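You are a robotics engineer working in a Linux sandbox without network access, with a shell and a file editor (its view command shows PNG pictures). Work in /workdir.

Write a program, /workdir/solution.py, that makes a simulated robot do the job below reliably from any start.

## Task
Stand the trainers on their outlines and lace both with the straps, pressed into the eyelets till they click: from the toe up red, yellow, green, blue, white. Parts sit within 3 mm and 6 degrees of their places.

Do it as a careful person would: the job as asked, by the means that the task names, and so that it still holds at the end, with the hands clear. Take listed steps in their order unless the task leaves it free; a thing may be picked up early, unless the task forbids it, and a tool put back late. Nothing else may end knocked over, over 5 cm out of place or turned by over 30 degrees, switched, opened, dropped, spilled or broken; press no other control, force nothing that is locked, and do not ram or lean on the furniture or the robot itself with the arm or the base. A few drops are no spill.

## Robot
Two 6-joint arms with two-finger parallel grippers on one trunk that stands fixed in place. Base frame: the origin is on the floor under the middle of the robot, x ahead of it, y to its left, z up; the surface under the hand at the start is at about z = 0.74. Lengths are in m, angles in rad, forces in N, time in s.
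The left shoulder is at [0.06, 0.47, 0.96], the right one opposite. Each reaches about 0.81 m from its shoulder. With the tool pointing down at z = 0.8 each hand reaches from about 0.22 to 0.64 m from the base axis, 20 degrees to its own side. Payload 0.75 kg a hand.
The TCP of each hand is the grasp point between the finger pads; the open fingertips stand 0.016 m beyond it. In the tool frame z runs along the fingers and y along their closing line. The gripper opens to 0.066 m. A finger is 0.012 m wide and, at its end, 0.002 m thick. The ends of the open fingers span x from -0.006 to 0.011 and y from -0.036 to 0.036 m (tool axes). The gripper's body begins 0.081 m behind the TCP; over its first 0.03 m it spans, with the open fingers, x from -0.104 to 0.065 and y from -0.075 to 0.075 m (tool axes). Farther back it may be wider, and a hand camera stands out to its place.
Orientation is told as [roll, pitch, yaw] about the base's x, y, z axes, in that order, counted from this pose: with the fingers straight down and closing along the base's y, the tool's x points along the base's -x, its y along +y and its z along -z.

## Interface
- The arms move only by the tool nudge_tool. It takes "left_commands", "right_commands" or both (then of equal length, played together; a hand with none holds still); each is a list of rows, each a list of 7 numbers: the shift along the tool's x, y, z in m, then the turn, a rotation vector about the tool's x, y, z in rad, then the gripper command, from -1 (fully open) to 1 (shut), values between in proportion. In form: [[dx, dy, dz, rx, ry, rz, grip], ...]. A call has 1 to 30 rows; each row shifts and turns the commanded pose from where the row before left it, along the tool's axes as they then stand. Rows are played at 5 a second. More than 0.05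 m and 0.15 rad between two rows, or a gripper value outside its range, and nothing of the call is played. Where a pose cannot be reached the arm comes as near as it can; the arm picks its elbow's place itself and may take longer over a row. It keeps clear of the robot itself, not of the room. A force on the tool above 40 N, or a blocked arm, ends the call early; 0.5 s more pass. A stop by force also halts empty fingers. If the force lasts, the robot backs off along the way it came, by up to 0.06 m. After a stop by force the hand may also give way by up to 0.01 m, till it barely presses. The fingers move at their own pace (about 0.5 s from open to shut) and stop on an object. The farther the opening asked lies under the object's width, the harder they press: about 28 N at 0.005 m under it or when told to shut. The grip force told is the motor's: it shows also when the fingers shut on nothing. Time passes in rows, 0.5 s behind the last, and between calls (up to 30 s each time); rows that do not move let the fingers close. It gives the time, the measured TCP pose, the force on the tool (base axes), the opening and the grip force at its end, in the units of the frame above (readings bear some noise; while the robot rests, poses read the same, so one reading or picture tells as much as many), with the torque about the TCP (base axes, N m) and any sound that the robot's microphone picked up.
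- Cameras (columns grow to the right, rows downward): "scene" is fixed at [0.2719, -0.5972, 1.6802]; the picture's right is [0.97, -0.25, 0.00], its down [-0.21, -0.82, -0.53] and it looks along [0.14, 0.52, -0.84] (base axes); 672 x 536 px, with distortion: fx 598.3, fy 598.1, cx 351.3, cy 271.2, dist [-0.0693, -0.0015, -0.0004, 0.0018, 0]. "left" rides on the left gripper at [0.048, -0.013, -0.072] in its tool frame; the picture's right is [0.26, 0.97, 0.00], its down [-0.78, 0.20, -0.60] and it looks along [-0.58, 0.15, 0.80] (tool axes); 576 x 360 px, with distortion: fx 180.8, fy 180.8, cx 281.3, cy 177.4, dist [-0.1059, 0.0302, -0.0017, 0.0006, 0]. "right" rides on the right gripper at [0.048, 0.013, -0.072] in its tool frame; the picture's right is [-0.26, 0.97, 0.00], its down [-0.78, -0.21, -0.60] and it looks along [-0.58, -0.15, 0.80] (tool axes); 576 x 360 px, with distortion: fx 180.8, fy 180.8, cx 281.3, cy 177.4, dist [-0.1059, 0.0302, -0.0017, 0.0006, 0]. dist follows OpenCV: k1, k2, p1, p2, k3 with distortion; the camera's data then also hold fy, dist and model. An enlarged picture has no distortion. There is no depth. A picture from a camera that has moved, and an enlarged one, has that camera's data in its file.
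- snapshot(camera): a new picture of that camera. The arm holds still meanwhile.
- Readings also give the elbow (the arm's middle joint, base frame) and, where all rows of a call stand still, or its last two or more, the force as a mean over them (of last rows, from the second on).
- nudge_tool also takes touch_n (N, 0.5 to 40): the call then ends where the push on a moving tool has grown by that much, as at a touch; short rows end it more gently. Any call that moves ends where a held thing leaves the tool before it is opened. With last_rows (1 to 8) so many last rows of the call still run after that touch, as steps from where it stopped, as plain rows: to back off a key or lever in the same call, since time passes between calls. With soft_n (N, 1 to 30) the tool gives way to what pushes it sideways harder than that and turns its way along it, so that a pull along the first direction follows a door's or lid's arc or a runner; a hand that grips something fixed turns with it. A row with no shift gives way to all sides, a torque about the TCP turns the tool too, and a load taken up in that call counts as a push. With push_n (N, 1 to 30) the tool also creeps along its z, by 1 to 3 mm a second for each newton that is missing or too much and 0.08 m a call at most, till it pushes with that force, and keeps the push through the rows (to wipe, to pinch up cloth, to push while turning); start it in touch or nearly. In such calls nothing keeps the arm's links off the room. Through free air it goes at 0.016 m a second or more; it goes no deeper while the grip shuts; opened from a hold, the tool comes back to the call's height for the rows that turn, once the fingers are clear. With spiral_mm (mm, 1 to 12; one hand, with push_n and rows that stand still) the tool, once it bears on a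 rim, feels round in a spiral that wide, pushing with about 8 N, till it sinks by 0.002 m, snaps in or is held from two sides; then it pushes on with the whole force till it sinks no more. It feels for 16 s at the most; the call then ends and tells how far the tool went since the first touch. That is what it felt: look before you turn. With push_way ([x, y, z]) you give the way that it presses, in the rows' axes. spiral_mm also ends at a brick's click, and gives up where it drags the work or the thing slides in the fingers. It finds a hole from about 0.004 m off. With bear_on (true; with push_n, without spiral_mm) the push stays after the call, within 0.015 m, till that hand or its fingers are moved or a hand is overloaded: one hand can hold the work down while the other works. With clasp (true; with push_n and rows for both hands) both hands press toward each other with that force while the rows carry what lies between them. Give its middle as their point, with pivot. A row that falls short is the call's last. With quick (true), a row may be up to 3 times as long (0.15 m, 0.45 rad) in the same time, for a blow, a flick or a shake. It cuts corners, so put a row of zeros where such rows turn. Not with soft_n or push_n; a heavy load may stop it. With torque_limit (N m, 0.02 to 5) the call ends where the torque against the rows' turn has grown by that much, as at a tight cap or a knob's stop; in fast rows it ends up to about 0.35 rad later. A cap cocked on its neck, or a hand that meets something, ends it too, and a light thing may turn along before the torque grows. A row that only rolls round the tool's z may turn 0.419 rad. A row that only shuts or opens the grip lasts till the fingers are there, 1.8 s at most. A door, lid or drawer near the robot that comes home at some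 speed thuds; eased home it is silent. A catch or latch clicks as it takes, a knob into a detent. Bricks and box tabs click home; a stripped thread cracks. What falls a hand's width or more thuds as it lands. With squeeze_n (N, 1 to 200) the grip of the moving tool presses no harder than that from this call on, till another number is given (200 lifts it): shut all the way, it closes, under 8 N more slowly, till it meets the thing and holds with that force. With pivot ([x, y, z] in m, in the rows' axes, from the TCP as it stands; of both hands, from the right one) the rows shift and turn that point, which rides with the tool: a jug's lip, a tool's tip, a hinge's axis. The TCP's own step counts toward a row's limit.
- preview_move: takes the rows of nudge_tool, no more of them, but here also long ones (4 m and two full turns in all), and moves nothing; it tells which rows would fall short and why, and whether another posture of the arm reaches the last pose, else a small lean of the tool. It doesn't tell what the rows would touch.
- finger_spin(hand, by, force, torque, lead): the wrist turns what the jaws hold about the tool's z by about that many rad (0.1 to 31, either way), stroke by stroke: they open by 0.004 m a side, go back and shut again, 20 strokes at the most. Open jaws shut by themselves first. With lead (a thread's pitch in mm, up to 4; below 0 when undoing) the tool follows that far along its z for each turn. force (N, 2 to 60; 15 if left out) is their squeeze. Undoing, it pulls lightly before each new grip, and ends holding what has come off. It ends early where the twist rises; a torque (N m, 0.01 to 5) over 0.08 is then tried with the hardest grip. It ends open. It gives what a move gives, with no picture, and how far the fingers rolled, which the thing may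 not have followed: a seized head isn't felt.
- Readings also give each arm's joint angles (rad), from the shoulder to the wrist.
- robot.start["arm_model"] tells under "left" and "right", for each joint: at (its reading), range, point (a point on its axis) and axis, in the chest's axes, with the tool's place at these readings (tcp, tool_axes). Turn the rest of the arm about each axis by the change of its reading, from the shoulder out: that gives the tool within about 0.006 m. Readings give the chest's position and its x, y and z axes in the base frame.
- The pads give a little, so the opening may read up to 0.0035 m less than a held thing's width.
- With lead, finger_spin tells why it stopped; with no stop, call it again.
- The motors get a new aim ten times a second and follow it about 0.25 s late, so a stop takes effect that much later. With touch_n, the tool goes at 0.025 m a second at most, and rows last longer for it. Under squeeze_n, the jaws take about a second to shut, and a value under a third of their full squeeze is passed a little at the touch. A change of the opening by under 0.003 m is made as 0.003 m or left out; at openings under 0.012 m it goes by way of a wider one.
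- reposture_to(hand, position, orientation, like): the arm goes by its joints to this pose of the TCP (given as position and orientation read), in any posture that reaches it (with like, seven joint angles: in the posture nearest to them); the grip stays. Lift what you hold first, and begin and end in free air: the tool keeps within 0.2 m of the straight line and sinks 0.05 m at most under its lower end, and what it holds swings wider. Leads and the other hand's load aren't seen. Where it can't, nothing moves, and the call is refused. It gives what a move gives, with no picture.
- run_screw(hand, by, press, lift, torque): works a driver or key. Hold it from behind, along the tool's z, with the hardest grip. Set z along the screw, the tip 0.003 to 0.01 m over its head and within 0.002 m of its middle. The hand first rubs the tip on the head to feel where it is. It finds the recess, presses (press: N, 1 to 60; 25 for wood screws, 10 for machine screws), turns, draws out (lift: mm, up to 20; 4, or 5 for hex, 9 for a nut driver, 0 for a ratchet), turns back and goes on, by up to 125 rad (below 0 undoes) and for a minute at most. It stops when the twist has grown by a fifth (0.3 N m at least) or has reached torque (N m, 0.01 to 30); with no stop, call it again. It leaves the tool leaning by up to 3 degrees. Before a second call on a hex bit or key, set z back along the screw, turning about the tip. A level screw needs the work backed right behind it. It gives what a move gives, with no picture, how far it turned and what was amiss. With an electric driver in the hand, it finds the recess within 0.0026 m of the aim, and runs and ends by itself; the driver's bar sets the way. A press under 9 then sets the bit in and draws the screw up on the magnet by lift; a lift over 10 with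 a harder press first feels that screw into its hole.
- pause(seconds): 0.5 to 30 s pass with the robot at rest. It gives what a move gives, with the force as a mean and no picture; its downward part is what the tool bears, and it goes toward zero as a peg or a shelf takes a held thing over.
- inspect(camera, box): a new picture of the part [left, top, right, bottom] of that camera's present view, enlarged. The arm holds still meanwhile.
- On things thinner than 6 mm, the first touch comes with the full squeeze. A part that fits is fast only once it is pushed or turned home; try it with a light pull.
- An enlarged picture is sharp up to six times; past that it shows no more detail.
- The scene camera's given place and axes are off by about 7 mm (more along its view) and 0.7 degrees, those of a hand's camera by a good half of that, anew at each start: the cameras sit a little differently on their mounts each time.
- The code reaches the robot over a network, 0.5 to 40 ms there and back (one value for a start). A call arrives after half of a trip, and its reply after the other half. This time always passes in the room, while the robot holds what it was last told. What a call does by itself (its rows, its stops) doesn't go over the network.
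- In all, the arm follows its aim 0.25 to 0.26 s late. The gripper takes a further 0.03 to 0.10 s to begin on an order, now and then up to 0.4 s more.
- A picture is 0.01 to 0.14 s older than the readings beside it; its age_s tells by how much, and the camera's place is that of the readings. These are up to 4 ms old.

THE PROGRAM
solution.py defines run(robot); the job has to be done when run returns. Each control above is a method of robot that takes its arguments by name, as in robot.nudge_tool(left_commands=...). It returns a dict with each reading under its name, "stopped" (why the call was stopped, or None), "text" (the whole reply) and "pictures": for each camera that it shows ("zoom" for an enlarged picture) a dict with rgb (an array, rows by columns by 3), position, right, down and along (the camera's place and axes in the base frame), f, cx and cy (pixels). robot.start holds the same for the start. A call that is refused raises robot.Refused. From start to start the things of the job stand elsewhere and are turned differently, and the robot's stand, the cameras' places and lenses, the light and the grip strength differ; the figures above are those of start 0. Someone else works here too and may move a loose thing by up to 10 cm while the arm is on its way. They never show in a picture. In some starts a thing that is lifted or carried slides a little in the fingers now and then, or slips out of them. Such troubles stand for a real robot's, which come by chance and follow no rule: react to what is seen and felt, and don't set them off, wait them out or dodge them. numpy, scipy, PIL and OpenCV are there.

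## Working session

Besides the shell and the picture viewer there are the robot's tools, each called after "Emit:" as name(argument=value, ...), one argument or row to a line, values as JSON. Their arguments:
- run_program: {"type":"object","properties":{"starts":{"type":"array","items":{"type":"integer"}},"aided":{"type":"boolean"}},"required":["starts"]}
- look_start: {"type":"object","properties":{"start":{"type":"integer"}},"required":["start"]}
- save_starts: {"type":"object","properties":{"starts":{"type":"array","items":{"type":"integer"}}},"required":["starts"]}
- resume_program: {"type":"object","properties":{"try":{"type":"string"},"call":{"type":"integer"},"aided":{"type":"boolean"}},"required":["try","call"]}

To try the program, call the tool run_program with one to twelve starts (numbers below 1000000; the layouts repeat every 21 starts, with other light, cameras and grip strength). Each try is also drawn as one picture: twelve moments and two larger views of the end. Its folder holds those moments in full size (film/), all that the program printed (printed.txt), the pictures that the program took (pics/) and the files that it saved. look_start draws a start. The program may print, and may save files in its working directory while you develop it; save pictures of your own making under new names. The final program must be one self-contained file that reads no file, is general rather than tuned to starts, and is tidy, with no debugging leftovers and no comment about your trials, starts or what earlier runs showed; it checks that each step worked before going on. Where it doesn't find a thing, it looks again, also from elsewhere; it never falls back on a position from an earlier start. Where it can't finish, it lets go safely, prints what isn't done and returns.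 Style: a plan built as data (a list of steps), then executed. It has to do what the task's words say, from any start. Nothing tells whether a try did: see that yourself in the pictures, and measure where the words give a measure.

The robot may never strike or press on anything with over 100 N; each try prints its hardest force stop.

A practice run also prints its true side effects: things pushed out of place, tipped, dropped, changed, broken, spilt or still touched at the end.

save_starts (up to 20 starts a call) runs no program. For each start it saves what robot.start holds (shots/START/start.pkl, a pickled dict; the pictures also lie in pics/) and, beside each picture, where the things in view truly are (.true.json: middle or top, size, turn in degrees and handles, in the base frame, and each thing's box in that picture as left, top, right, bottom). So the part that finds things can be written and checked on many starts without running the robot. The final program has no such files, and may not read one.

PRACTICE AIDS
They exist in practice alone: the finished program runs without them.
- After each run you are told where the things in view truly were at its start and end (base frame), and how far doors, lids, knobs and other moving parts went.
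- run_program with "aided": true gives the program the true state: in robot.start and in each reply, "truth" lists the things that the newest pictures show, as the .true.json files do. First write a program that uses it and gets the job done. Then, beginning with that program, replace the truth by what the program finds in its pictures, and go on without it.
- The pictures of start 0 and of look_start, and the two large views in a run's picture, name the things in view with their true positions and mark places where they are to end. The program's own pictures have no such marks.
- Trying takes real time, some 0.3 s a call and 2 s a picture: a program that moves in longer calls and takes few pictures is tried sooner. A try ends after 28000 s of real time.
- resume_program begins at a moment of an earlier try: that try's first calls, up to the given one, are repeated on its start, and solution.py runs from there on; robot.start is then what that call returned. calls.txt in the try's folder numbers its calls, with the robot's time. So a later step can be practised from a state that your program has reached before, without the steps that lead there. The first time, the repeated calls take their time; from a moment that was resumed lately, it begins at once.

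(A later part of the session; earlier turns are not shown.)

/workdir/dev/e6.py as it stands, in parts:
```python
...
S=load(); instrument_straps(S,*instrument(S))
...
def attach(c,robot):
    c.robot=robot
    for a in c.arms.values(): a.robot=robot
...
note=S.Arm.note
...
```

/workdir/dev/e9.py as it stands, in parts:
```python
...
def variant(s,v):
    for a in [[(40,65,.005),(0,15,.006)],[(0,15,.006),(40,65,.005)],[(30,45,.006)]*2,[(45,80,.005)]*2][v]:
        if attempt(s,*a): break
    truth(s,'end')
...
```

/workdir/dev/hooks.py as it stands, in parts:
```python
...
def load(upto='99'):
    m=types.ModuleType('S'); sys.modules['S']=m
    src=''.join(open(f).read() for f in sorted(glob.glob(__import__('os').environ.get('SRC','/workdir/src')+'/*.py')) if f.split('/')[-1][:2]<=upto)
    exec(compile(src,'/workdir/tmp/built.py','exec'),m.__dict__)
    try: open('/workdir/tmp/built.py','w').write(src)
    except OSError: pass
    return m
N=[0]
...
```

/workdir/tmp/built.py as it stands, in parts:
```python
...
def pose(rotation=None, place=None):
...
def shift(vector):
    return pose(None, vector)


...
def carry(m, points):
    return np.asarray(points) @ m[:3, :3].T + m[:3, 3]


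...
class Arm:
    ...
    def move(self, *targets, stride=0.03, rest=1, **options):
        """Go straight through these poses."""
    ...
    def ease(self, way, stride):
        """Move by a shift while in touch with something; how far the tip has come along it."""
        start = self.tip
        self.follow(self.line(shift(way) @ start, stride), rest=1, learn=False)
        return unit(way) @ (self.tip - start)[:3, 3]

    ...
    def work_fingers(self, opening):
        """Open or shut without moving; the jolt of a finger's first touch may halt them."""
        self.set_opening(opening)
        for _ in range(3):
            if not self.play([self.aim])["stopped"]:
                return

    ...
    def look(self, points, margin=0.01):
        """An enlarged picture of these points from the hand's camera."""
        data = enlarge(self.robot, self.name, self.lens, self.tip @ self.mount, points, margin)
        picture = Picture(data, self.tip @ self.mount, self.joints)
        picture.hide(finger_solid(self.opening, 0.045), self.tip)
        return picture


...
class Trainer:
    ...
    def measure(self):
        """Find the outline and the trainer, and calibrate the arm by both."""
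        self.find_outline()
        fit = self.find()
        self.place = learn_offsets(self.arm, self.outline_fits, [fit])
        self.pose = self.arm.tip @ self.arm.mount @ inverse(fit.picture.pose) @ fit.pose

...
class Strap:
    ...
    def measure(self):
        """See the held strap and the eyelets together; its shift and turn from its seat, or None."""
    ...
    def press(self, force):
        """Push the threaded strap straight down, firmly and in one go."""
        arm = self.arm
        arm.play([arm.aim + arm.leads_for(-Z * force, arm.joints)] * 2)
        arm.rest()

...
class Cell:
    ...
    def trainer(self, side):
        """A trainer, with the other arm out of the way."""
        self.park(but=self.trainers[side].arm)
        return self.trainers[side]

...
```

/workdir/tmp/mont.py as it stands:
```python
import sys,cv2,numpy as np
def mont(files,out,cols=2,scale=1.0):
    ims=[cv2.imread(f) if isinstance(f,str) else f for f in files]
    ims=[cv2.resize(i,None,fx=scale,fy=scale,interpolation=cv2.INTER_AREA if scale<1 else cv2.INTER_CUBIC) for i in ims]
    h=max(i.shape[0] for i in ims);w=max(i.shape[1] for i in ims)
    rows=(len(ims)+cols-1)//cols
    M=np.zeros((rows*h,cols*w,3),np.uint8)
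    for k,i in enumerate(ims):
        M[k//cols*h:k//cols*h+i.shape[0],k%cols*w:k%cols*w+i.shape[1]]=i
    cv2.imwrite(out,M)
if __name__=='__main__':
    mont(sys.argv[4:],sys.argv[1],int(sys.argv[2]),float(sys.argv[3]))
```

```bash
cd /workdir; sed -n 85,135p runs/085_start24/printed.txt | sed 's/  */ /g' | cut -c1-190; cat dev/tracer.py; cat src/70_trainer.py | sed -n 1,110p
```

```text
203s measure [ 1.1 -0.9 5.5] [-0.4 -0.5 0.2] shoe [ 2. 2.1 -2.1] [ 0.5 -0.7 -0.6] hold True w14.8 sup 0.85/246 [ 0. 0.4 -0.7] [-1.1 -1.8 2.4]
205s press None [ 1.1 -0.6 5.1] [-0.4 -0.5 0.2] F[-1.9 -2.8 -2.5]
206s ease 8 -> 6.9
206s measure [ 1.3 -0.7 11.8] [-0.3 -0.2 0.3] shoe [ 1.4 2.5 -2.1] [ 0.6 -0.6 -0.5] hold True w14.8 sup 0.89/227 [ 0.1 0.4 -0.7] [-1. -1.9 2.3]
206s withstands_pull False w14.8
208s ease 8 -> 7.6
209s measure [ 0.8 3.5 18.2] [-0.2 -0.2 -0.2] shoe [ 1.2 2.5 -2. ] [ 0.6 -0.5 -0.5] hold True w14.8 sup 0.97/227 [ 0. 0.4 -0.7] [-0.9 -1.9 2.3]
210s measure [-0.1 1. 13.2] [ 0. -0.2 0.5] shoe [ 0.9 2.3 -2.5] [ 0.6 -0.4 -0.5] hold True w14.8 sup 0.94/241 [ 0. 0.5 -0.7] [-0.9 -2. 2.7]
212s measure [ 0.4 -0.9 1.4] [-0.7 0.2 -0.7] shoe [ 1.5 2.5 -2. ] [ 0.5 -0.6 -0.4] hold True w14.8 sup 0.82/226 [ 0.1 0.3 -0.7] [-1.5 -1.6 2.1]
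213s note right snap F [ 0.9 0.2 33. ]
214s press None [-0.3 -0.5 -1. ] [-0.2 -0.3 -1.2] F[-5.1 -5.5 -0.9]
215s ease 8 -> 2.1
215s measure [-0.1 -0.9 0.1] [-1.5 -0.2 -0.9] shoe [-0.1 1.3 -0.2] [-0.2 -0.5 -0.2] hold True w14.8 sup 0.76/199 [ 0.1 -0.2 0.1] [-3.4 -1.4 2.2]
216s ease -3 -> 2.0
216s measure [-0.3 -0.8 0. ] [-2.1 -0.5 0.1] shoe [ 0.3 1.1 -2.1] [ 0.1 -0.6 -1.6] hold True w14.8 sup 0.78/196 [ 0.2 -0.2 0.1] [-4. -1.4 2.1]
216s withstands_pull True w14.8
218s note right pop F [ 0.3 -1. -1.2]
220s thread True [ 1.6 18.2 15.8] [-2.5 -0.8 0.1] F[11.4 13.9 -7.4]
222s is_seated red False [-0.2 -1.2 -7. ] [ 5.6 -0.5 1.3] sup 0.09/18
222s missing left ['red'] clicks [0, 0]
224s is_seated red False [-0.2 -1.3 -6.9] [ 4.5 -1.1 0.5] sup 0.07/14
226s confirm True sup 0.68/108 [ 0.516 -0.097 0.833] yaw-92 up[-1. 0.04 0.01]
 grasp L-ends slant54 lean0 flip1 askew0 trouble 0.00 kerb -75.0 jams 0
232s track True sup 0.75/196 [ 3.8 -0.4 -47.5] [-0.2 2.5 0.2]
233s track True sup 0.78/204 [ -0.2 1.8 -24.8] [-0.8 0.9 -0.5]
234s track True sup 0.79/209 [ 0.4 0.6 -12.9] [-0.6 1.1 -0.6]
236s pinch True w14.8
239s ease 30 -> 30.9
239s check_hold True w14.8 sup 0.89/256 [-0.2 0.3 -0.5] [6.1 0.6 1.6]
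239s lift True w14.8
247s measure [ 0.7 12. 25.4] [ 0.3 0.2 -0.4] shoe [ 0.4 2.3 -1.9] [ 0.6 -0.5 -0.6] hold True w14.8 sup 0.93/198 [-0.3 0.3 -0.5] [6.6 0.4 2. ]
248s measure [-0. 4.7 15.9] [1.1 0.2 0.9] shoe [ 0.3 1.8 -2.1] [ 0.5 -0.6 -0.7] hold True w14.8 sup 0.94/231 [-0.4 0.5 -0.4] [7.2 0.2 2.9]
250s measure [-0.7 0.2 11.1] [ 1.5 -0.3 -0. ] shoe [ 0.4 2. -2.1] [ 0.6 -0.5 -0.7] hold True w14.8 sup 0.91/229 [-0.4 0.6 -0.4] [8.4 0.2 2.9]
252s measure [ 0.1 -0.7 1.1] [-1.4 0.4 -0.8] shoe [ 0.3 1.9 -2.1] [ 0.6 -0.4 -0.5] hold True w14.8 sup 0.77/217 [-0.3 0.5 -0.4] [7.4 0.4 2.2]
253s note right snap F [ 3.6 4.1 27.3]
254s press None [ 0.3 1.2 -3.3] [-0.8 -0.2 -0.9] F[ 3.2 4.9 -2.5]
255s ease 8 -> 1.8
255s measure [-0.1 -0.5 0.1] [-2. -0.3 0.2] shoe [-1.6 0.8 -0.5] [ 0.7 -0.2 -0.4] hold True w14.8 sup 0.73/177 [-0.2 -1.3 2.5] [ 5.7 -0.5 3.4]
256s ease -3 -> 1.7
256s measure [-0.1 -0.8 0. ] [-2.6 -0.2 -0.4] shoe [-1.6 1.4 -2. ] [ 0.8 -0.5 -0.6] hold True w14.8 sup 0.70/176 [-0.2 -1.6 2.5] [ 5. -0.2 2.6]
256s withstands_pull True w14.8
258s note right pop F [ 4. 5.3 -1.9]
259s thread True [ 2.4 19.5 14.7] [-3. -0.9 -0.6] F[10.5 13.6 -9.8]
259s mend MEND left done ['red']
263s is_seated red False [ 0.4 -2.5 -9. ] [ 3. 2.2 -0.5] sup 0.07/13
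263s missing left ['red'] clicks [0, 0]
264s is_seated red False [ 0.4 -2.3 -8.1] [1.7 0.3 0.1] sup 0.07/14
266s confirm True sup 0.71/110 [ 0.516 -0.097 0.833] yaw-91 up[-1. 0.03 0.01]
 grasp L-ends slant54 lean0 flip1 askew0 trouble 0.00 kerb -75.0 jams 0
272s track True sup 0.75/197 [ 7. -0.7 -50. ] [ 0.6 1.2 -0. ]
273s track True sup 0.78/209 [ -0.8 0.2 -23.7] [-0.2 0.3 -0.4]
"""wrap the program's functions to log and draw what they do"""
from hooks import *
def instrument(S,save=True):
    T=[0.0]
    def wrap(owner,name,after):
        f=getattr(owner,name)
        def g(*a,**k):
            try: r=f(*a,**k)
            except S.Failed as e: print(f'{T[0]:.0f}s',name,'FAILED',e); raise
            try: m=after(r,*a,**k)
            except Exception as e: m='(tracer: %r)'%e
            if m: print(f'{T[0]:.0f}s',name,m,flush=True)
            return r
        setattr(owner,name,g)
    def note(r,a,reply):
        T[0]=reply['t']
        if reply.get('stopped') or reply.get('heard'): return f"{a.name} {reply.get('heard','')} {(reply['stopped'] or '')[:90]} F {a.force}"
    wrap(S.Arm,'note',note)
    LOG=[]
    def fol(r,a,path,*x,**k):
        LOG.append((a.name,np.array(path),a.aim.copy(),a.joints.copy(),a.lag.copy(),x,k,a.opening)); 
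        if save and len(LOG)%10==0: pickle.dump(LOG,open('moves.pkl','wb'))
    wrap(S.Arm,'follow',fol)
    def ov(p,items,name):
        if save: overlay(S,p,items,f'{T[0]:03.0f}s_{name}')
    wrap(S,'find_fingers',lambda r,a:f'{a.name} {r} {(a.mount[:3,3]*1e3).round(1)}')
    def sv(r,robot):
        if save: N[0]+=1; cv2.imwrite(f'o{N[0]:03d}_scene.jpg',r.rgb[...,::-1]); pickle.dump(dict(rgb=r.rgb,f=r.f,cx=r.centre[0],cy=r.centre[1],pose=r.pose,hidden=r.hidden),open(f'scene{N[0]:03d}.pkl','wb'))
    wrap(S,'survey',sv)
    wrap(S,'spot_board',lambda r,p:'None' if r is None else f'{r[:2,3]} {np.degrees(S.yaw_of(r)):.1f}')
    wrap(S,'fit_eyelets',lambda r,p,e,*a,**k:ov(p,[(e,r.pose)],f'eye{r.support*100:.0f}_{r.count}'))
    def lo(r,a,O,Tt):
        if not Tt: ov(O[-1].picture,[(S.Outline(a.side>0),O[-1].pose)],'outline')
        else: return f'{np.degrees(a.offsets).round(1)} {r[:3,3]} {np.degrees(S.yaw_of(r)):.1f} n={len(O)}'
    wrap(S,'learn_offsets',lo)
    wrap(S.Trainer,'find',lambda r,t:six(S,t.place,t.pose))
    wrap(S.Trainer,'take',lambda r,t:f'{r} w{t.arm.opening} {t.arm.reply[t.arm.name+"_finger_force"]}N '+six(S,t.pose@t.grasp,t.arm.tip))
    wrap(S.Trainer,'carry_to',lambda r,t,w,*a,**k:f'{r} z{(w[2,3]-t.place[2,3])*1e3:.0f} '+six(S,w,t.pose)+' grip '+six(S,t.pose@t.grasp,t.arm.tip))
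    return wrap,ov

def gname(S,g):
    z=g.held[:3,2]; y=g.held[:3,1]
    kind='poke' if g in S.POKES else 'fork' if g in S.FORKS else 'pin' if g.width<.003 else 'band' if g.width<.004 else 'ends' if abs(y[0])>.9 else 'hgt' if abs(y[2])>.9 else 'wid'
    return f"{'L' if g.laces else 'S'}-{kind} slant{np.degrees(np.arctan2(-z[1],-z[2])):.0f} lean{np.degrees(np.arcsin(z[0])):.0f} flip{np.sign(y.sum()):.0f} askew{np.degrees(S.angle(g.held,g.tip)):.0f}"
def where(S,p): return f'{p[:3,3].round(3)} yaw{np.degrees(S.yaw_of(p)):.0f} up{p[:3,2].round(2)}'
def instrument_straps(S,wrap,ov):
    last={'g':S.GRASPS['red'][0]}
    init=S.Fit.__init__
    def finit(f,picture,shape,stuff,*a,**k):
        init(f,picture,shape,stuff,*a,**k)
        if stuff in S.COLOURS:
            if last.get('fit') is None or last['fit'].picture is not picture or f.support>=last['fit'].support: last['fit']=f
    S.Fit.__init__=finit
    def show(s,name):
        f=last.pop('fit',None)
        if f is None: return 'nofit'
        h=f.picture.hidden; f.picture.hidden=0*h
        ov(f.picture,[(s.solid,f.pose)],f'{s.colour}_{name}{f.support*100:.0f}'); f.picture.hidden=h
        return f'sup {f.support:.2f}/{f.count}'
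    wrap(S.Strap,'scene_hints',lambda r,s,a:(last.pop('fit',0),f'{s.name} {[list(p[:2].round(3)) for p in r[:4]]}'.replace('np.float64',''))[1])
    wrap(S,'has_ends',lambda r,*a:None if r else 'False')
    wrap(S.Strap,'confirm',lambda r,s,g:f'{r} {show(s,"seek")} '+where(S,s.pose if r else g))
    wrap(S.Strap,'seek_near',lambda r,s,p,*a:None if r else f'False {p.round(3)}')
    pinch=S.Strap.close_in
    def pin(s,g,o):
        last['g']=g; k=s.kerbs.intrusion(S.carry(s.pose@g.tip,S.FINGER_ENDS[g.width]))*1e3 if s.kerbs and g.width else -99
        print(f'   grasp {gname(S,g)} trouble {s.trouble(s.pose@g.tip):.2f} kerb {k:.1f} jams {s.jams}'); return pinch(s,g,o)
    S.Strap.close_in=pin
    wrap(S.Arm,'shove',lambda r,a,w:f'{w.round(2)} F{a.force}')
    wrap(S.Strap,'track',lambda r,s:f'{r} {show(s,"track")} '+six(S,s.pose@last["g"].tip,s.arm.tip))
    def hold(r,s,*a,**k):
        last['h']=f'{r is not None} w{s.arm.opening*1e3:.1f} {show(s,"hold")} '+six(S,S.inverse(last["g"].held),S.inverse(s.held))
        if 'also' not in k: return last['h']
    wrap(S.Strap,'check_hold',hold)
    wrap(S.Arm,'is_free',lambda r,a,t,*x:None if r else f'False {where(S,t)}')
    wrap(S.Arm,'ease',lambda r,a,w,s:f'{w[2]*1e3:.0f} -> {r*1e3:.1f}' if abs(w[2])>1.5*(abs(w[0])+abs(w[1])) else None)
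    for n in ('pinch','lift','lever','withstands_pull','drag'): wrap(S.Strap,n,lambda r,s,*g:f'{r} w{s.arm.opening*1e3:.1f}')
    wrap(S.Strap,'put_aside',lambda r,s:f'{r} {where(S,s.pose)}')
    wrap(S.Strap,'measure',lambda r,s:'None' if r is None else f'{(r[:3]*1e3).round(1)} {np.degrees(r[3:]).round(1)} {"shoe" if s.eyelets_seen else "BLIND"} '+six(S,s.trainer.place,s.trainer.pose)+' hold '+last['h'])
    for n in ('thread','press'): wrap(S.Strap,n,lambda r,s,*a:f'{r} '+six(S,s.seat,s.arm.tip@S.inverse(s.held))+f' F{s.arm.force}')
    def seated(r,s,*a):
        f=last.get('fit'); return f'{s.colour} {r} '+six(S,s.seat,f.pose)+' '+show(s,'seated')
    wrap(S.Strap,'is_seated',seated)
    wrap(S.Trainer,'way_home',lambda r,t:f'{(r[:2]*1e3).round(1)}')
    wrap(S.Cell,'mend',lambda r,c,side:f'MEND {side} done {c.trainers[side].laced}')
    wrap(S.Cell,'missing',lambda r,c,side:f'{side} {r} clicks {[t.arm.clicks for t in c.trainers.values()]}')
    scan=S.Strap.scan
    def scan2(s,place,radius,probes):
        n=len(list(s.bare_places())); carve=S.Ground.carve
        def cv(g,p,pr):
            b=carve(g,p,pr); im=p.rgb[...,::-1].copy(); im[b==0]//=2; im[...,2][b==0]+=60; N[0]+=1; cv2.imwrite(f'o{N[0]:03d}_scan{radius*100:.0f}.jpg',im); return b
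        S.Ground.carve=cv
        try: scan(s,place,radius,probes)
        finally: S.Ground.carve=carve
        print('   SCAN',radius,s.arm.name,'bare places',n,'->',len(list(s.bare_places())))
    S.Strap.scan=scan2
# ---------------------------------------------------------------- trainers

class Trainer:
    """One trainer, its outline, and the arm on its side, in whose eyes both are known."""

    def __init__(self, cell, arm):
        self.cell, self.arm = cell, arm
        self.name = "right trainer" if arm.side > 0 else "left trainer"
        self.eyelets, self.outline = Eyelets(arm.side > 0), Outline(arm.side > 0)
        self.middle = self.eyelets.points.mean(0)
        self.pose = self.place = self.place_in_scene = self.outline_fits = self.grasp = None
        self.seats = {colour: flat(*pair.mean(0) + Z * SEAT_HEIGHT, 90 * DEG)
                      for colour, pair in zip(COLOURS, self.eyelets.pairs)}
        self.laced = []

    def outline_on(self, board):
        return board @ shift(Y * self.arm.side * OUTLINES_APART / 2)

    def fit_outline(self, guess):
        """The outline as the hand's camera sees it, if it is about where the guess has it."""
        picture = self.arm.look(carry(guess, self.outline.points), 0.025)
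        for reach in (0.03, 0.008):
            fit = Fit(picture, self.outline, "paint", guess, spread(20, 4), reach, 0.05)
            guess = fit.pose
        return fit if fit.support > 0.75 and fit.count > 80 else None

    def find_outline(self):
        """Measure the outline from several sides, which also calibrates the arm."""
        guess = in_scene = self.outline_on(self.cell.board)
        fits, inward = [], -self.arm.side * DEG
        for reach in (0.012, 0.004):
            in_scene = Fit(self.cell.scene, self.outline, "paint", in_scene,
                           spread([8, 8, 0.1], [0.1, 0.1, 3]), reach, 0.05).pose
        for tilt, azimuth, distance, roll in ((25, 40, 0.25, 70), (35, 35, 0.27, 0), (30, 10, 0.33, -40),
                                              (45, 0, 0.3, 0), (40, 20, 0.33, 30), (50, 10, 0.27, -20)):
            if not self.arm.view(guess[:3, 3], tilt * DEG, azimuth * inward, distance, roll * inward, 24 * DEG):
                continue
            fit = self.fit_outline(guess)
            if not fit and not fits:
                board = spot_board(self.arm.look(guess[:3, 3], 0.2))
                fit = None if board is None else self.fit_outline(self.outline_on(board))
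            if fit:
                fits.append(fit)
                guess = learn_offsets(self.arm, fits, [])
            if len(fits) == 4:
                break
        if len(fits) < 2:
            raise Failed(f"the outline of the {self.name} was not seen")
        self.place, self.place_in_scene, self.outline_fits = guess, in_scene, fits

    def fit(self, picture, guess, doubt):
        """Fit the eyelets that the straps laced so far leave in view."""
        picture = copy(picture)
        for colour in self.laced:
            picture.hide(STRAPS[colour], guess @ self.seats[colour])
        return fit_eyelets(picture, self.eyelets, guess, doubt)

    def track(self, guess, doubt=spread(5, 3)):
        """The trainer's pose by its eyelets, if it is still about where it was."""
        fit = self.fit(self.arm.look(carry(guess, self.eyelets.points), 0.016), guess, doubt)
        return fit if fit.support > 0.7 - 0.03 * len(self.laced) and fit.count > 100 - 16 * len(self.laced) else None

    def find(self):
        """Find the trainer afresh: where it last was, else by the scene camera, else by looking round."""
        def beside(x, y):
            return shift(Z * (TABLE - BOARD)) @ self.place @ shift([x, self.arm.side * y, 0])

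        def hints():
            yield self.pose
            for afresh in (False, True):
                seen = spot_eyelets(self.cell.survey(afresh), self.eyelets,
                                    carry(self.to_scene @ beside(0, 0.14), self.middle), 0.19)
                yield None if seen is None else inverse(self.to_scene) @ seen
            for x, y in ((0, 0.14), (-0.12, 0.14), (0, 0), (0, 0.26), (-0.12, 0.26)):
                yield beside(x, y)

        def guesses(near):
            if self.laced:
                yield self.pose
            for radius in (0.075, 0.15):
                yield find_eyelets(self.arm.look(near, radius), self.eyelets, near, radius + 0.04)

        for hint in hints():
            if hint is None:
                continue
            near = carry(hint, self.middle)
            if not self.arm.view(near, 35 * DEG, np.clip(yaw_of(hint), -40 * DEG, 40 * DEG), 0.19):
                continue
            for guess in guesses(near):
                is_own = guess is not None and self.arm.side * between(self.place, guess)[1] > -0.06
                fit = self.track(guess, spread(10, 8)) if is_own else None
                if fit:
                    self.pose = fit.pose
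                    return fit
        raise Failed(f"the {self.name} was not found")

    @property
    def to_scene(self):
        """What turns a pose as this arm knows it into one as the scene camera sees it."""
        return self.place_in_scene @ inverse(self.place)

    def is_home(self):
        """Whether it stands flat between its pegs, which leave it about 2 mm of play."""
        off = between(self.place, self.pose)
        return (np.hypot(*off[:2]) < 8 * MM and abs(off[2]) < 6 * MM
                and np.hypot(*off[3:5]) < (1.7 + 0.3 * len(self.laced)) * DEG and abs(off[5]) < 3 * DEG)

    def view(self):
        """Bring the camera over the straps; False if it cannot get there."""
        self.arm.set_opening(FULL_OPENING)
```

```bash
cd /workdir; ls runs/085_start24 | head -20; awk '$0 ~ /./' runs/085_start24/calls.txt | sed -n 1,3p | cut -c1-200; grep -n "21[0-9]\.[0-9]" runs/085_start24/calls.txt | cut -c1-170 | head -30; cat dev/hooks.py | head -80
```

```text
calls.txt
ck07_call121_t94.90.pkl
film
film.png
moves.pkl
o001_scene.jpg
o002_012s_outline.jpg
o003_015s_outline.jpg
o004_017s_outline.jpg
o005_019s_outline.jpg
o006_021s_eye100_280.jpg
o007_021s_eye49_137.jpg
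o008_021s_eye59_165.jpg
o009_021s_eye100_279.jpg
o010_023s_eye100_280.jpg
o011_023s_eye48_135.jpg
o012_023s_eye57_160.jpg
o013_023s_eye100_280.jpg
o014_024s_eye96_265.jpg
o015_026s_eye96_246.jpg
1 2.4 s nudge_tool
2 2.4 s inspect
3 2.5 s inspect
245:245 211.7 s nudge_tool
246:246 211.7 s inspect
247:247 212.9 s nudge_tool
248:248 213.8 s nudge_tool
249:249 215.0 s nudge_tool
250:250 215.0 s inspect
251:251 216.0 s nudge_tool
252:252 216.0 s inspect
253:253 216.8 s nudge_tool
254:254 218.0 s nudge_tool
255:255 219.5 s nudge_tool
256:256 219.5 s preview_move
"""development hooks: save pictures with overlays, log moves"""
import sys,glob,types,pickle,time,cv2,numpy as np
np.set_printoptions(precision=4,suppress=True,linewidth=200)
def load(upto='99'):
    m=types.ModuleType('S'); sys.modules['S']=m
    src=''.join(open(f).read() for f in sorted(glob.glob(__import__('os').environ.get('SRC','/workdir/src')+'/*.py')) if f.split('/')[-1][:2]<=upto)
    exec(compile(src,'/workdir/tmp/built.py','exec'),m.__dict__)
    try: open('/workdir/tmp/built.py','w').write(src)
    except OSError: pass
    return m
N=[0]
def overlay(S,pic,items,name,save=True):
    im=pic.rgb[...,::-1].copy()
    for shape,where in items:
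        P,n=shape.outline(pic,where)
        uv=pic.project(S.carry(where,P))
        for u in uv[pic.shows(uv)]: cv2.circle(im,tuple((u*8).astype(int)),5,(255,0,255),-1,cv2.LINE_AA,3)
    N[0]+=1
    if save: cv2.imwrite(f'o{N[0]:03d}_{name}.jpg',im,[1,90])
    return im
def six(S,a,b):
    d=S.between(a,b); return f'{(d[:3]*1e3).round(1)} {np.degrees(d[3:]).round(1)}'
def truthT(S,t,flip=1):
    R=S.rot(S.Z*np.radians(t['yaw']))@(S.rot(S.X*flip*np.pi/2) if t['tilt']>45 else np.eye(3))
    return S.pose(R,np.array(t['centre'])-R@[0,0,.0032])
class Rec:
    """records every call; optionally replays the first n calls of an earlier record"""
    def __init__(s,robot,replay=None,n=0):
        s.robot=robot; s.out=open('rec.pkl','wb'); s.k=0; s.n=n; s.Refused=getattr(robot,'Refused',Exception)
        s.old=read_rec(replay) if replay else None
        s.start=unpack(s.old[0][2]) if replay else robot.start
        s.put('start',{},s.start)
    def put(s,name,kw,r):
        if 'pictures' in r: r=dict(r,pictures={c:dict(p,rgb=cv2.imencode('.png',p['rgb'],[cv2.IMWRITE_PNG_COMPRESSION,1])[1]) for c,p in r['pictures'].items()})
        pickle.dump((name,kw,r),s.out); s.out.flush()
    def __getattr__(s,name):
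        def call(**kw):
            s.k+=1
            if s.k<=s.n:
                assert s.old[s.k][0]==name,(s.k,name,s.old[s.k][0]); pickle.dump(s.old[s.k],s.out); return unpack(s.old[s.k][2])
            r=getattr(s.robot,name)(**kw); s.put(name,kw,r); return r
        return call
def unpack(r):
    return dict(r,pictures={c:dict(p,rgb=cv2.imdecode(p['rgb'],1)) for c,p in r['pictures'].items()}) if 'pictures' in r else r
def read_rec(path):
    out=[]; f=open(path if path.endswith('.pkl') else f'/workdir/runs/{path}/rec.pkl','rb')
    while True:
        try: out.append(pickle.load(f))
        except (EOFError,pickle.UnpicklingError): return out
def plot(series,size=(260,200),title=''):
    """series: list of (x,y,bgr)"""
    im=np.full((size[1],size[0],3),255,np.uint8); xs=np.concatenate([s[0] for s in series]); ys=np.concatenate([s[1] for s in series])
    fx=lambda x:(10+(np.array(x)-xs.min())/(np.ptp(xs)+1e-9)*(size[0]-20)).astype(int); fy=lambda y:(size[1]-15-(np.array(y)-ys.min())/(np.ptp(ys)+1e-9)*(size[1]-35)).astype(int)
    cv2.line(im,(int(fx(0)),0),(int(fx(0)),999),(200,)*3); cv2.line(im,(0,int(fy(0))),(999,int(fy(0))),(200,)*3)
    for x,y,c in series:
        for u,v in zip(fx(x),fy(y)): cv2.circle(im,(int(u),int(v)),2,c,-1)
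    cv2.putText(im,f'{title} y {ys.min():.1f}..{ys.max():.1f}',(2,11),0,.38,(0,0,0)); cv2.putText(im,f'x {xs.min():.1f}..{xs.max():.1f}',(2,size[1]-3),0,.38,(0,0,0)); cv2.rectangle(im,(0,0),(size[0]-1,size[1]-1),(0,0,0))
    return im
sys.path.insert(0,'/workdir/tmp')
from mont import mont

def guarded(f):
    def g(*a,**k):
        import traceback
        try: f(*a,**k)
        except Exception: print(traceback.format_exc())
        print('\n'*2500)
    return g
class Hybrid:
    """replays a record from call k up to call n, then goes on with the live robot"""
    def __init__(s,run,k,n,robot):
        s.R=read_rec(run); s.k,s.n,s.robot=k,n,robot; s.start=unpack(s.R[0][2]); s.Refused=robot.Refused
    def __getattr__(s,name):
        def call(**kw):
            s.k+=1
            if s.k<=s.n:
                assert s.R[s.k][0]==name,(s.k,name); return unpack(s.R[s.k][2])
            return getattr(s.robot,name)(**kw)
        return call
```

```bash
cd /workdir; cat > dev/e26.py <<'E'
"""raw experiments on a pop-prone latched strap"""
from e6 import *
MM,DEG,X,Y,Z=S.MM,S.DEG,S.X,S.Y,S.Z
@guarded
def run(robot,variant,src='085_start24',tref=216.8):
    c,k=pickle.load(open(glob.glob(f'/workdir/runs/{src}/ck07*')[0],'rb')); attach(c,robot)
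    s=c.straps['left','red']; a=s.arm; a.grip=1.0
    a.note(robot.start); a.aim=a.joints+a.lag[:,0]; s.held=S.GRASPS['red'][0].held; s.clicks_before=a.clicks-1
    s.trainer.pose=S.shift(np.array([.3,1.1,-2.1])*MM)@s.trainer.place
    def show(tag):
        p=a.look(S.carry(s.seat,s.solid.points),0.02); N[0]+=1; cv2.imwrite(f'x{N[0]:02d}_{tag}.jpg',p.rgb[...,::-1])
        r=a.reply; print(tag,r['t'],'w',r['right_gripper_width'],r['right_finger_force'],r['right_position'],r.get('heard'),[(t['name'],np.round(t['centre'],4).tolist(),t.get('tilt')) for t in r.get('truth',[]) if 'red' in t['name']],flush=True)
    s.measure(); show('start')
    variant(s,a,show)
    for w in (0.0135,0.0165,0.0195,0.0238):
        a.work_fingers(w); show(f'open{w*1e3:.0f}')
    a.note(robot.pause(seconds=1)); show('wait')
    a.ease(-0.025*a.tip[:3,2],0.008); show('back')
def none(s,a,show): pass
E
cat > solution.py <<'E'
import sys; sys.path.insert(0,'/workdir/dev'); import e26
def run(robot): e26.run(robot,e26.none)
E
```

```text
(no output)
```

Emit:
resume_program(
  try="085_start24",
  call=253,
  aided=true,
)

```text
start 24: the program ran to its end; ended at 225 s after 14 calls; force stops 0; side effects: none; picture: runs/088_start24/film.png
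truly, at the start (base frame, m): washed left trainer middle [0.524, -0.239, 0.801], turned 90.0 degrees; washed right trainer middle [0.557, 0.175, 0.801], turned 89.0 degrees; red lace strap middle [0.525, -0.363, 0.757], turned -90.0 degrees; yellow lace strap middle [0.605, -0.363, 0.757], turned -90.0 degrees; green lace strap middle [0.445, -0.363, 0.757], turned -90.0 degrees; blue lace strap middle [0.755, -0.291, 0.744], turned -87.0 degrees; white lace strap middle [0.355, -0.347, 0.744], turned 105.0 degrees; red lace strap middle [0.669, 0.289, 0.744], turned 88.0 degrees; yellow lace strap middle [0.394, 0.285, 0.744], turned 110.0 degrees; green lace strap middle [0.605, 0.303, 0.757], turned -90.0 degrees; blue lace strap middle [0.323, 0.226, 0.744], turned -124.0 degrees; white lace strap middle [0.632, 0.399, 0.744], turned 156.0 degrees; tongue of the washed left trainer middle [0.526, -0.241, 0.828], turned to -0.0 degrees (shut 0.0, open 50.0); tongue of the washed right trainer middle [0.559, 0.176, 0.828], turned to -0.0 degrees (shut 0.0, open 50.0); blue foam bottle middle [0.53, 0.415, 0.793], turned -90.0 degrees; pleated air filter middle [0.435, -0.53, 0.75], turned -90.0 degrees
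truly, at the end (base frame, m): washed left trainer middle [0.562, -0.097, 0.813], turned 89.0 degrees; washed right trainer middle [0.559, 0.037, 0.813], turned 90.0 degrees; red lace strap middle [0.517, -0.097, 0.829], turned -91.0 degrees; yellow lace strap middle [0.605, -0.363, 0.757], turned -90.0 degrees; green lace strap middle [0.445, -0.363, 0.757], turned -90.0 degrees; blue lace strap middle [0.755, -0.291, 0.744], turned -87.0 degrees; white lace strap middle [0.355, -0.347, 0.744], turned 105.0 degrees; red lace strap middle [0.669, 0.289, 0.744], turned 88.0 degrees; yellow lace strap middle [0.394, 0.285, 0.744], turned 110.0 degrees; green lace strap middle [0.605, 0.303, 0.757], turned -90.0 degrees; blue lace strap middle [0.323, 0.226, 0.744], turned -124.0 degrees; white lace strap middle [0.632, 0.399, 0.744], turned 156.0 degrees; tongue of the washed left trainer middle [0.563, -0.099, 0.84], turned to -0.0 degrees (shut 0.0, open 50.0); tongue of the washed right trainer middle [0.561, 0.038, 0.84], turned to -0.0 degrees (shut 0.0, open 50.0); leaflet middle [0.82, 0.017, 0.882], turned -89.0 degrees; cartridge cap middle [0.6, -0.457, 0.753], turned -90.0 degrees
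truly, parts that move: tongue of the washed left trainer turns from 0 (shut) to 50 (open) degrees: -0 at the start, -0 to -0 on the way, -0 at the end; tongue of the washed right trainer turns from 0 (shut) to 50 (open) degrees: -0 at the start, -0 to -0 on the way, -0 at the end
```

```bash
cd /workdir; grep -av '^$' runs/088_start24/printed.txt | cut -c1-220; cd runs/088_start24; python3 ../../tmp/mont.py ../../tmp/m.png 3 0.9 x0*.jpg
```

```text
217s measure [-0.  -2.1 -0.4] [-2.4 -0.3 -0.7] shoe [ 0.8  1.1 -1.7] [ 0.1 -0.2 -1.1] hold True w14.8 sup 0.74/149 [ 0.2 -3.7  3.3] [-4.1 -1.5  1.8]
start 216.9 w 0.0148 29.4 [0.5138, -0.0964, 0.8541] None [('red lace strap', [0.527, -0.097, 0.836], 0), ('red lace strap', [0.669, 0.289, 0.744], 90)]
open14 218.4 w 0.0154 9.9 [0.5137, -0.0966, 0.854] None [('red lace strap', [0.527, -0.098, 0.836], 0), ('red lace strap', [0.669, 0.289, 0.744], 90)]
220s note right pop  F [-3.2 -2.8 -2. ]
open16 219.7 w 0.0163 0.1 [0.5141, -0.0971, 0.8546] pop [('red lace strap', [0.517, -0.097, 0.829], 97), ('red lace strap', [0.669, 0.289, 0.744], 90)]
open20 221.0 w 0.0194 0.0 [0.5144, -0.097, 0.8555] None [('red lace strap', [0.517, -0.097, 0.829], 97), ('red lace strap', [0.669, 0.289, 0.744], 90)]
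open24 221.9 w 0.0234 0.1 [0.5145, -0.0968, 0.8558] None [('red lace strap', [0.517, -0.097, 0.829], 97), ('red lace strap', [0.669, 0.289, 0.744], 90)]
wait 223.5 w 0.0234 0.1 [0.5148, -0.0966, 0.8562] None [('red lace strap', [0.517, -0.097, 0.829], 97), ('red lace strap', [0.669, 0.289, 0.744], 90)]
back 225.0 w 0.0234 0.1 [0.4962, -0.0965, 0.8714] None [('red lace strap', [0.517, -0.097, 0.829], 97), ('red lace strap', [0.669, 0.289, 0.744], 90)]
```

View /workdir/tmp/m.png

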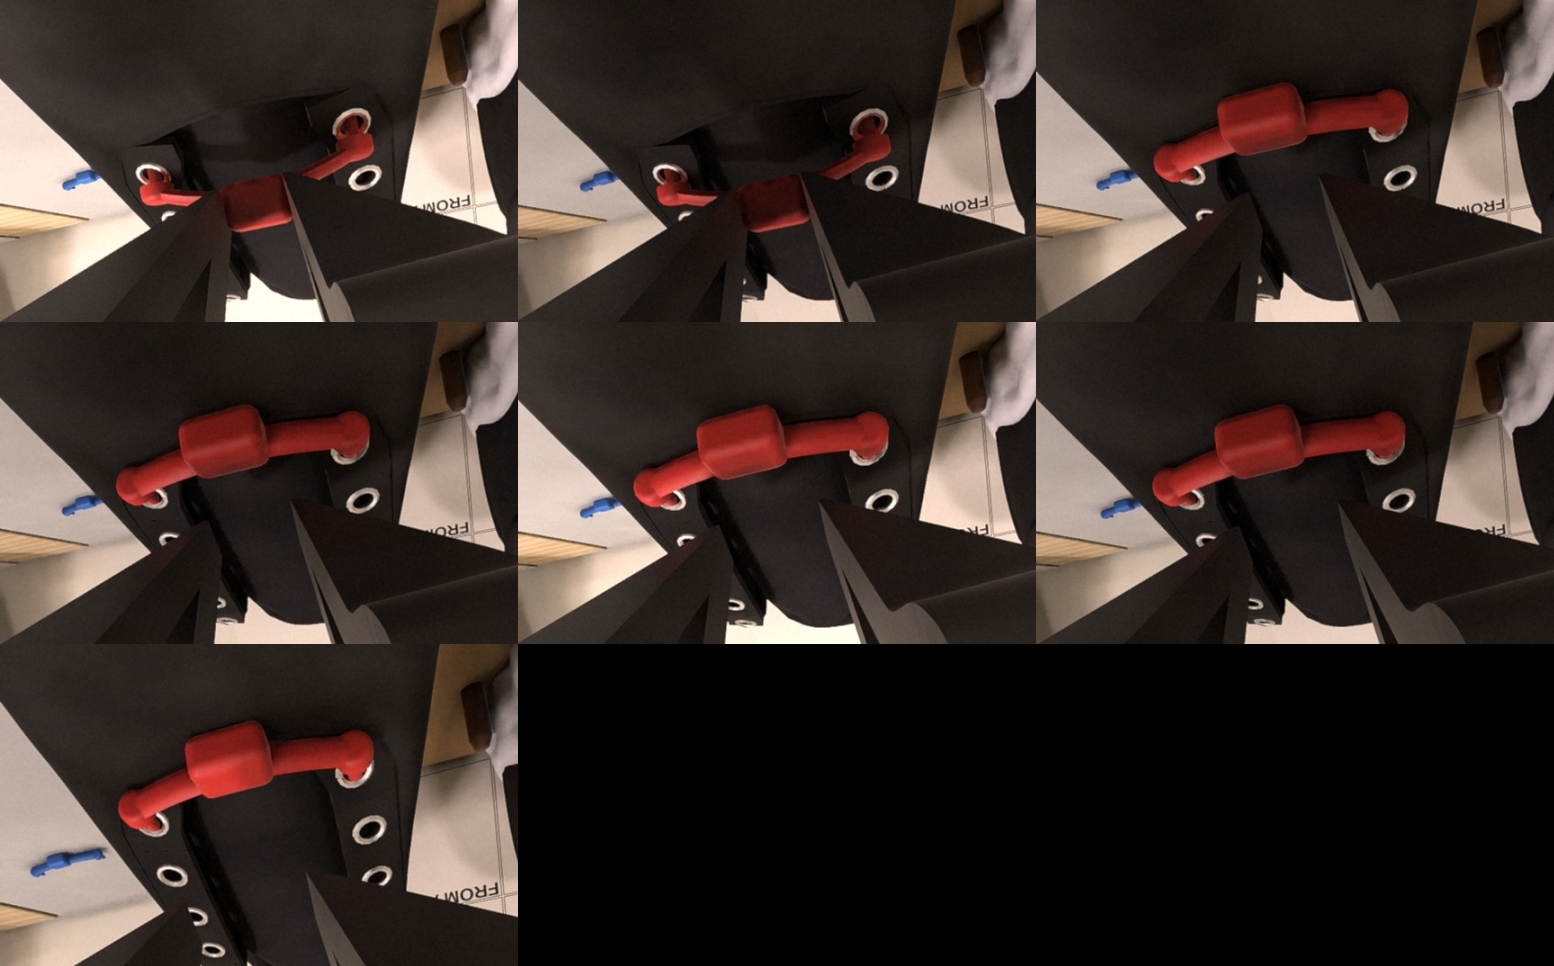

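```bash
cd /workdir; cat >> dev/e26.py <<'E'
def again(s,a,show):
    s.press(24); s.measure(); show('pressed')
def roll(s,a,show):
    for d in (-7,7,7,-7):
        a.move(s.pose@S.pose(S.rot(X*d*DEG))@s.held,stride=0.003,learn=False); s.measure(); show(f'roll{d}')
E
sed -i 's/^    for w in (0.0135,0.0165,0.0195,0.0238):/    for w in (0.0238,):/' dev/e26.py
sed -i 's/e26.none/e26.again/' solution.py
```

```text
(no output)
```

Emit:
resume_program(
  try="085_start24",
  call=253,
  aided=true,
)

```text
start 24: the program ran to its end; ended at 224 s after 12 calls; force stops 0; side effects: none; picture: runs/089_start24/film.png
truly, at the start (base frame, m): washed left trainer middle [0.524, -0.239, 0.801], turned 90.0 degrees; washed right trainer middle [0.557, 0.175, 0.801], turned 89.0 degrees; red lace strap middle [0.525, -0.363, 0.757], turned -90.0 degrees; yellow lace strap middle [0.605, -0.363, 0.757], turned -90.0 degrees; green lace strap middle [0.445, -0.363, 0.757], turned -90.0 degrees; blue lace strap middle [0.755, -0.291, 0.744], turned -87.0 degrees; white lace strap middle [0.355, -0.347, 0.744], turned 105.0 degrees; red lace strap middle [0.669, 0.289, 0.744], turned 88.0 degrees; yellow lace strap middle [0.394, 0.285, 0.744], turned 110.0 degrees; green lace strap middle [0.605, 0.303, 0.757], turned -90.0 degrees; blue lace strap middle [0.323, 0.226, 0.744], turned -124.0 degrees; white lace strap middle [0.632, 0.399, 0.744], turned 156.0 degrees; tongue of the washed left trainer middle [0.526, -0.241, 0.828], turned to -0.0 degrees (shut 0.0, open 50.0); tongue of the washed right trainer middle [0.559, 0.176, 0.828], turned to -0.0 degrees (shut 0.0, open 50.0); blue foam bottle middle [0.53, 0.415, 0.793], turned -90.0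 degrees; pleated air filter middle [0.435, -0.53, 0.75], turned -90.0 degrees
truly, at the end (base frame, m): washed left trainer middle [0.562, -0.097, 0.813], turned 89.0 degrees; washed right trainer middle [0.559, 0.037, 0.813], turned 90.0 degrees; red lace strap middle [0.516, -0.098, 0.829], turned -91.0 degrees; yellow lace strap middle [0.605, -0.363, 0.757], turned -90.0 degrees; green lace strap middle [0.445, -0.363, 0.757], turned -90.0 degrees; blue lace strap middle [0.755, -0.291, 0.744], turned -87.0 degrees; white lace strap middle [0.355, -0.347, 0.744], turned 105.0 degrees; red lace strap middle [0.669, 0.289, 0.744], turned 88.0 degrees; yellow lace strap middle [0.394, 0.285, 0.744], turned 110.0 degrees; green lace strap middle [0.605, 0.303, 0.757], turned -90.0 degrees; blue lace strap middle [0.323, 0.226, 0.744], turned -124.0 degrees; white lace strap middle [0.632, 0.399, 0.744], turned 156.0 degrees; tongue of the washed left trainer middle [0.563, -0.099, 0.84], turned to -0.0 degrees (shut 0.0, open 50.0); tongue of the washed right trainer middle [0.561, 0.038, 0.84], turned to -0.0 degrees (shut 0.0, open 50.0); leaflet middle [0.82, 0.017, 0.882], turned -89.0 degrees; cartridge cap middle [0.6, -0.457, 0.753], turned -90.0 degrees
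truly, parts that move: tongue of the washed left trainer turns from 0 (shut) to 50 (open) degrees: -0 at the start, -0 to -0 on the way, -0 at the end; tongue of the washed right trainer turns from 0 (shut) to 50 (open) degrees: -0 at the start, -0 to -0 on the way, -0 at the end
```

```bash
cd /workdir; grep -av '^$' runs/089_start24/printed.txt | cut -c1-150; sed -i 's/e26.again/e26.roll/' solution.py
```

```text
217s measure [-0.1 -1.9 -0.3] [-2.5 -0.2 -0.7] shoe [ 1.1  1.2 -1.8] [ 0.2 -0.3 -1.1] hold True w14.8 sup 0.73/146 [ 0.2 -3.7  3.3] [-4.2 -1.5  1.8]
start 216.9 w 0.0148 29.4 [0.5138, -0.0964, 0.8541] None [('red lace strap', [0.527, -0.097, 0.836], 0), ('red lace strap', [0.669, 0.289, 0.744], 90)
219s press None [-0.3 -0.8 -2. ] [-1.9 -0.9 -1.1] F[-5.3 -6.7 -1.6]
219s measure [-0.1 -1.3 -0.1] [-1.6 -0.1 -0.9] shoe [ 1.7  1.7 -2.5] [ 0.7 -0.5 -1. ] hold True w14.8 sup 0.72/145 [ 0.2 -4.4  4.4] [-4.1 -1.1  2. ]
pressed 219.2 w 0.0148 29.8 [0.5129, -0.0968, 0.8526] None [('red lace strap', [0.527, -0.098, 0.836], 0), ('red lace strap', [0.669, 0.289, 0.744], 9
220s note right pop  F [-4.4 -5.4 -1.4]
open24 220.4 w 0.0239 0.0 [0.5132, -0.0972, 0.8539] pop [('red lace strap', [0.516, -0.098, 0.829], 95), ('red lace strap', [0.669, 0.289, 0.744], 90)
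wait 222.0 w 0.0239 0.0 [0.5135, -0.0969, 0.8544] None [('red lace strap', [0.516, -0.098, 0.829], 95), ('red lace strap', [0.669, 0.289, 0.744], 90)]
back 223.5 w 0.0239 0.2 [0.4954, -0.0963, 0.8698] None [('red lace strap', [0.516, -0.098, 0.829], 95), ('red lace strap', [0.669, 0.289, 0.744], 90)]
```

Emit:
resume_program(
  try="085_start24",
  call=253,
  aided=true,
)

```text
start 24: the program ran to its end; ended at 226 s after 20 calls; force stops 0; side effects: none; picture: runs/090_start24/film.png
truly, at the start (base frame, m): washed left trainer middle [0.524, -0.239, 0.801], turned 90.0 degrees; washed right trainer middle [0.557, 0.175, 0.801], turned 89.0 degrees; red lace strap middle [0.525, -0.363, 0.757], turned -90.0 degrees; yellow lace strap middle [0.605, -0.363, 0.757], turned -90.0 degrees; green lace strap middle [0.445, -0.363, 0.757], turned -90.0 degrees; blue lace strap middle [0.755, -0.291, 0.744], turned -87.0 degrees; white lace strap middle [0.355, -0.347, 0.744], turned 105.0 degrees; red lace strap middle [0.669, 0.289, 0.744], turned 88.0 degrees; yellow lace strap middle [0.394, 0.285, 0.744], turned 110.0 degrees; green lace strap middle [0.605, 0.303, 0.757], turned -90.0 degrees; blue lace strap middle [0.323, 0.226, 0.744], turned -124.0 degrees; white lace strap middle [0.632, 0.399, 0.744], turned 156.0 degrees; tongue of the washed left trainer middle [0.526, -0.241, 0.828], turned to -0.0 degrees (shut 0.0, open 50.0); tongue of the washed right trainer middle [0.559, 0.176, 0.828], turned to -0.0 degrees (shut 0.0, open 50.0); blue foam bottle middle [0.53, 0.415, 0.793], turned -90.0 degrees; pleated air filter middle [0.435, -0.53, 0.75], turned -90.0 degrees
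truly, at the end (base frame, m): washed left trainer middle [0.562, -0.098, 0.813], turned 89.0 degrees; washed right trainer middle [0.559, 0.037, 0.813], turned 90.0 degrees; red lace strap middle [0.516, -0.098, 0.829], turned -92.0 degrees; yellow lace strap middle [0.605, -0.363, 0.757], turned -90.0 degrees; green lace strap middle [0.445, -0.363, 0.757], turned -90.0 degrees; blue lace strap middle [0.755, -0.291, 0.744], turned -87.0 degrees; white lace strap middle [0.355, -0.347, 0.744], turned 105.0 degrees; red lace strap middle [0.669, 0.289, 0.744], turned 88.0 degrees; yellow lace strap middle [0.394, 0.285, 0.744], turned 110.0 degrees; green lace strap middle [0.605, 0.303, 0.757], turned -90.0 degrees; blue lace strap middle [0.323, 0.226, 0.744], turned -124.0 degrees; white lace strap middle [0.632, 0.399, 0.744], turned 156.0 degrees; tongue of the washed left trainer middle [0.563, -0.1, 0.84], turned to -0.0 degrees (shut 0.0, open 50.0); tongue of the washed right trainer middle [0.561, 0.038, 0.84], turned to -0.0 degrees (shut 0.0, open 50.0); leaflet middle [0.82, 0.017, 0.882], turned -89.0 degrees; cartridge cap middle [0.6, -0.457, 0.753], turned -90.0 degrees
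truly, parts that move: tongue of the washed left trainer turns from 0 (shut) to 50 (open) degrees: -0 at the start, -0 to -0 on the way, -0 at the end; tongue of the washed right trainer turns from 0 (shut) to 50 (open) degrees: -0 at the start, -0 to -0 on the way, -0 at the end
```

```bash
cd /workdir; grep -av '^$' runs/090_start24/printed.txt | cut -c1-150
```

```text
217s measure [-0.1 -1.8 -0.3] [-2.5 -0.2 -0.7] shoe [ 1.1  1.2 -1.8] [ 0.2 -0.3 -1.1] hold True w14.8 sup 0.72/145 [ 0.2 -3.7  3.4] [-4.2 -1.5  1.8]
start 216.9 w 0.0148 29.4 [0.5138, -0.0964, 0.8541] None [('red lace strap', [0.527, -0.097, 0.836], 0), ('red lace strap', [0.669, 0.289, 0.744], 90)
218s measure [-0.1 -1.4 -0.1] [-2.9  0.1 -1.8] shoe [ 0.9  1.4 -2.1] [ 0.3 -0.5 -1. ] hold True w14.8 sup 0.71/181 [ 0.2 -2.9  2.8] [ 2.1 -1.   1.1]
roll-7 218.1 w 0.0148 30.3 [0.511, -0.0965, 0.8525] None [('red lace strap', [0.526, -0.098, 0.836], 0), ('red lace strap', [0.669, 0.289, 0.744], 90)
219s measure [-0.1 -1.2 -0.1] [-1.5 -0.2 -0.9] shoe [ 3.2  1.9 -2.1] [ 0.5 -0.9 -1. ] hold True w14.8 sup 0.75/162 [ 0.3 -4.1  3.1] [-3.6 -1.7  1.9]
roll7 219.1 w 0.0148 30.5 [0.5138, -0.0963, 0.8539] None [('red lace strap', [0.528, -0.097, 0.836], 0), ('red lace strap', [0.669, 0.289, 0.744], 90)
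220s measure [-0.2 -0.9 -0. ] [-1.2 -0.5 -0.4] shoe [ 3.7  2.1 -2. ] [ 0.4 -1.  -0.8] hold True w14.8 sup 0.76/151 [ 0.2 -5.2  3.6] [-10.7  -2.1   2.5
roll7 220.1 w 0.0148 29.8 [0.5157, -0.0959, 0.8556] None [('red lace strap', [0.528, -0.097, 0.836], 0), ('red lace strap', [0.669, 0.289, 0.744], 90)
221s measure [-0.1 -1.2 -0. ] [-2.1 -0.1 -0.9] shoe [ 3.1  0.4 -1.7] [ 0.3 -1.1 -0.9] hold True w14.8 sup 0.75/180 [ 0.2 -3.8  3.1] [-4.7 -1.3  2.3]
roll-7 221.2 w 0.0148 30.7 [0.5137, -0.0974, 0.8543] None [('red lace strap', [0.528, -0.098, 0.836], 0), ('red lace strap', [0.669, 0.289, 0.744], 90
223s note right pop  F [ 0.2 -0.5  0.4]
open24 222.8 w 0.0239 0.0 [0.5137, -0.0973, 0.8543] pop [('red lace strap', [0.516, -0.098, 0.829], 95), ('red lace strap', [0.669, 0.289, 0.744], 90)
wait 224.3 w 0.0239 0.0 [0.5137, -0.0973, 0.8543] None [('red lace strap', [0.516, -0.098, 0.829], 95), ('red lace strap', [0.669, 0.289, 0.744], 90)]
back 225.9 w 0.0239 0.1 [0.4952, -0.0967, 0.8691] None [('red lace strap', [0.516, -0.098, 0.829], 95), ('red lace strap', [0.669, 0.289, 0.744], 90)]
```

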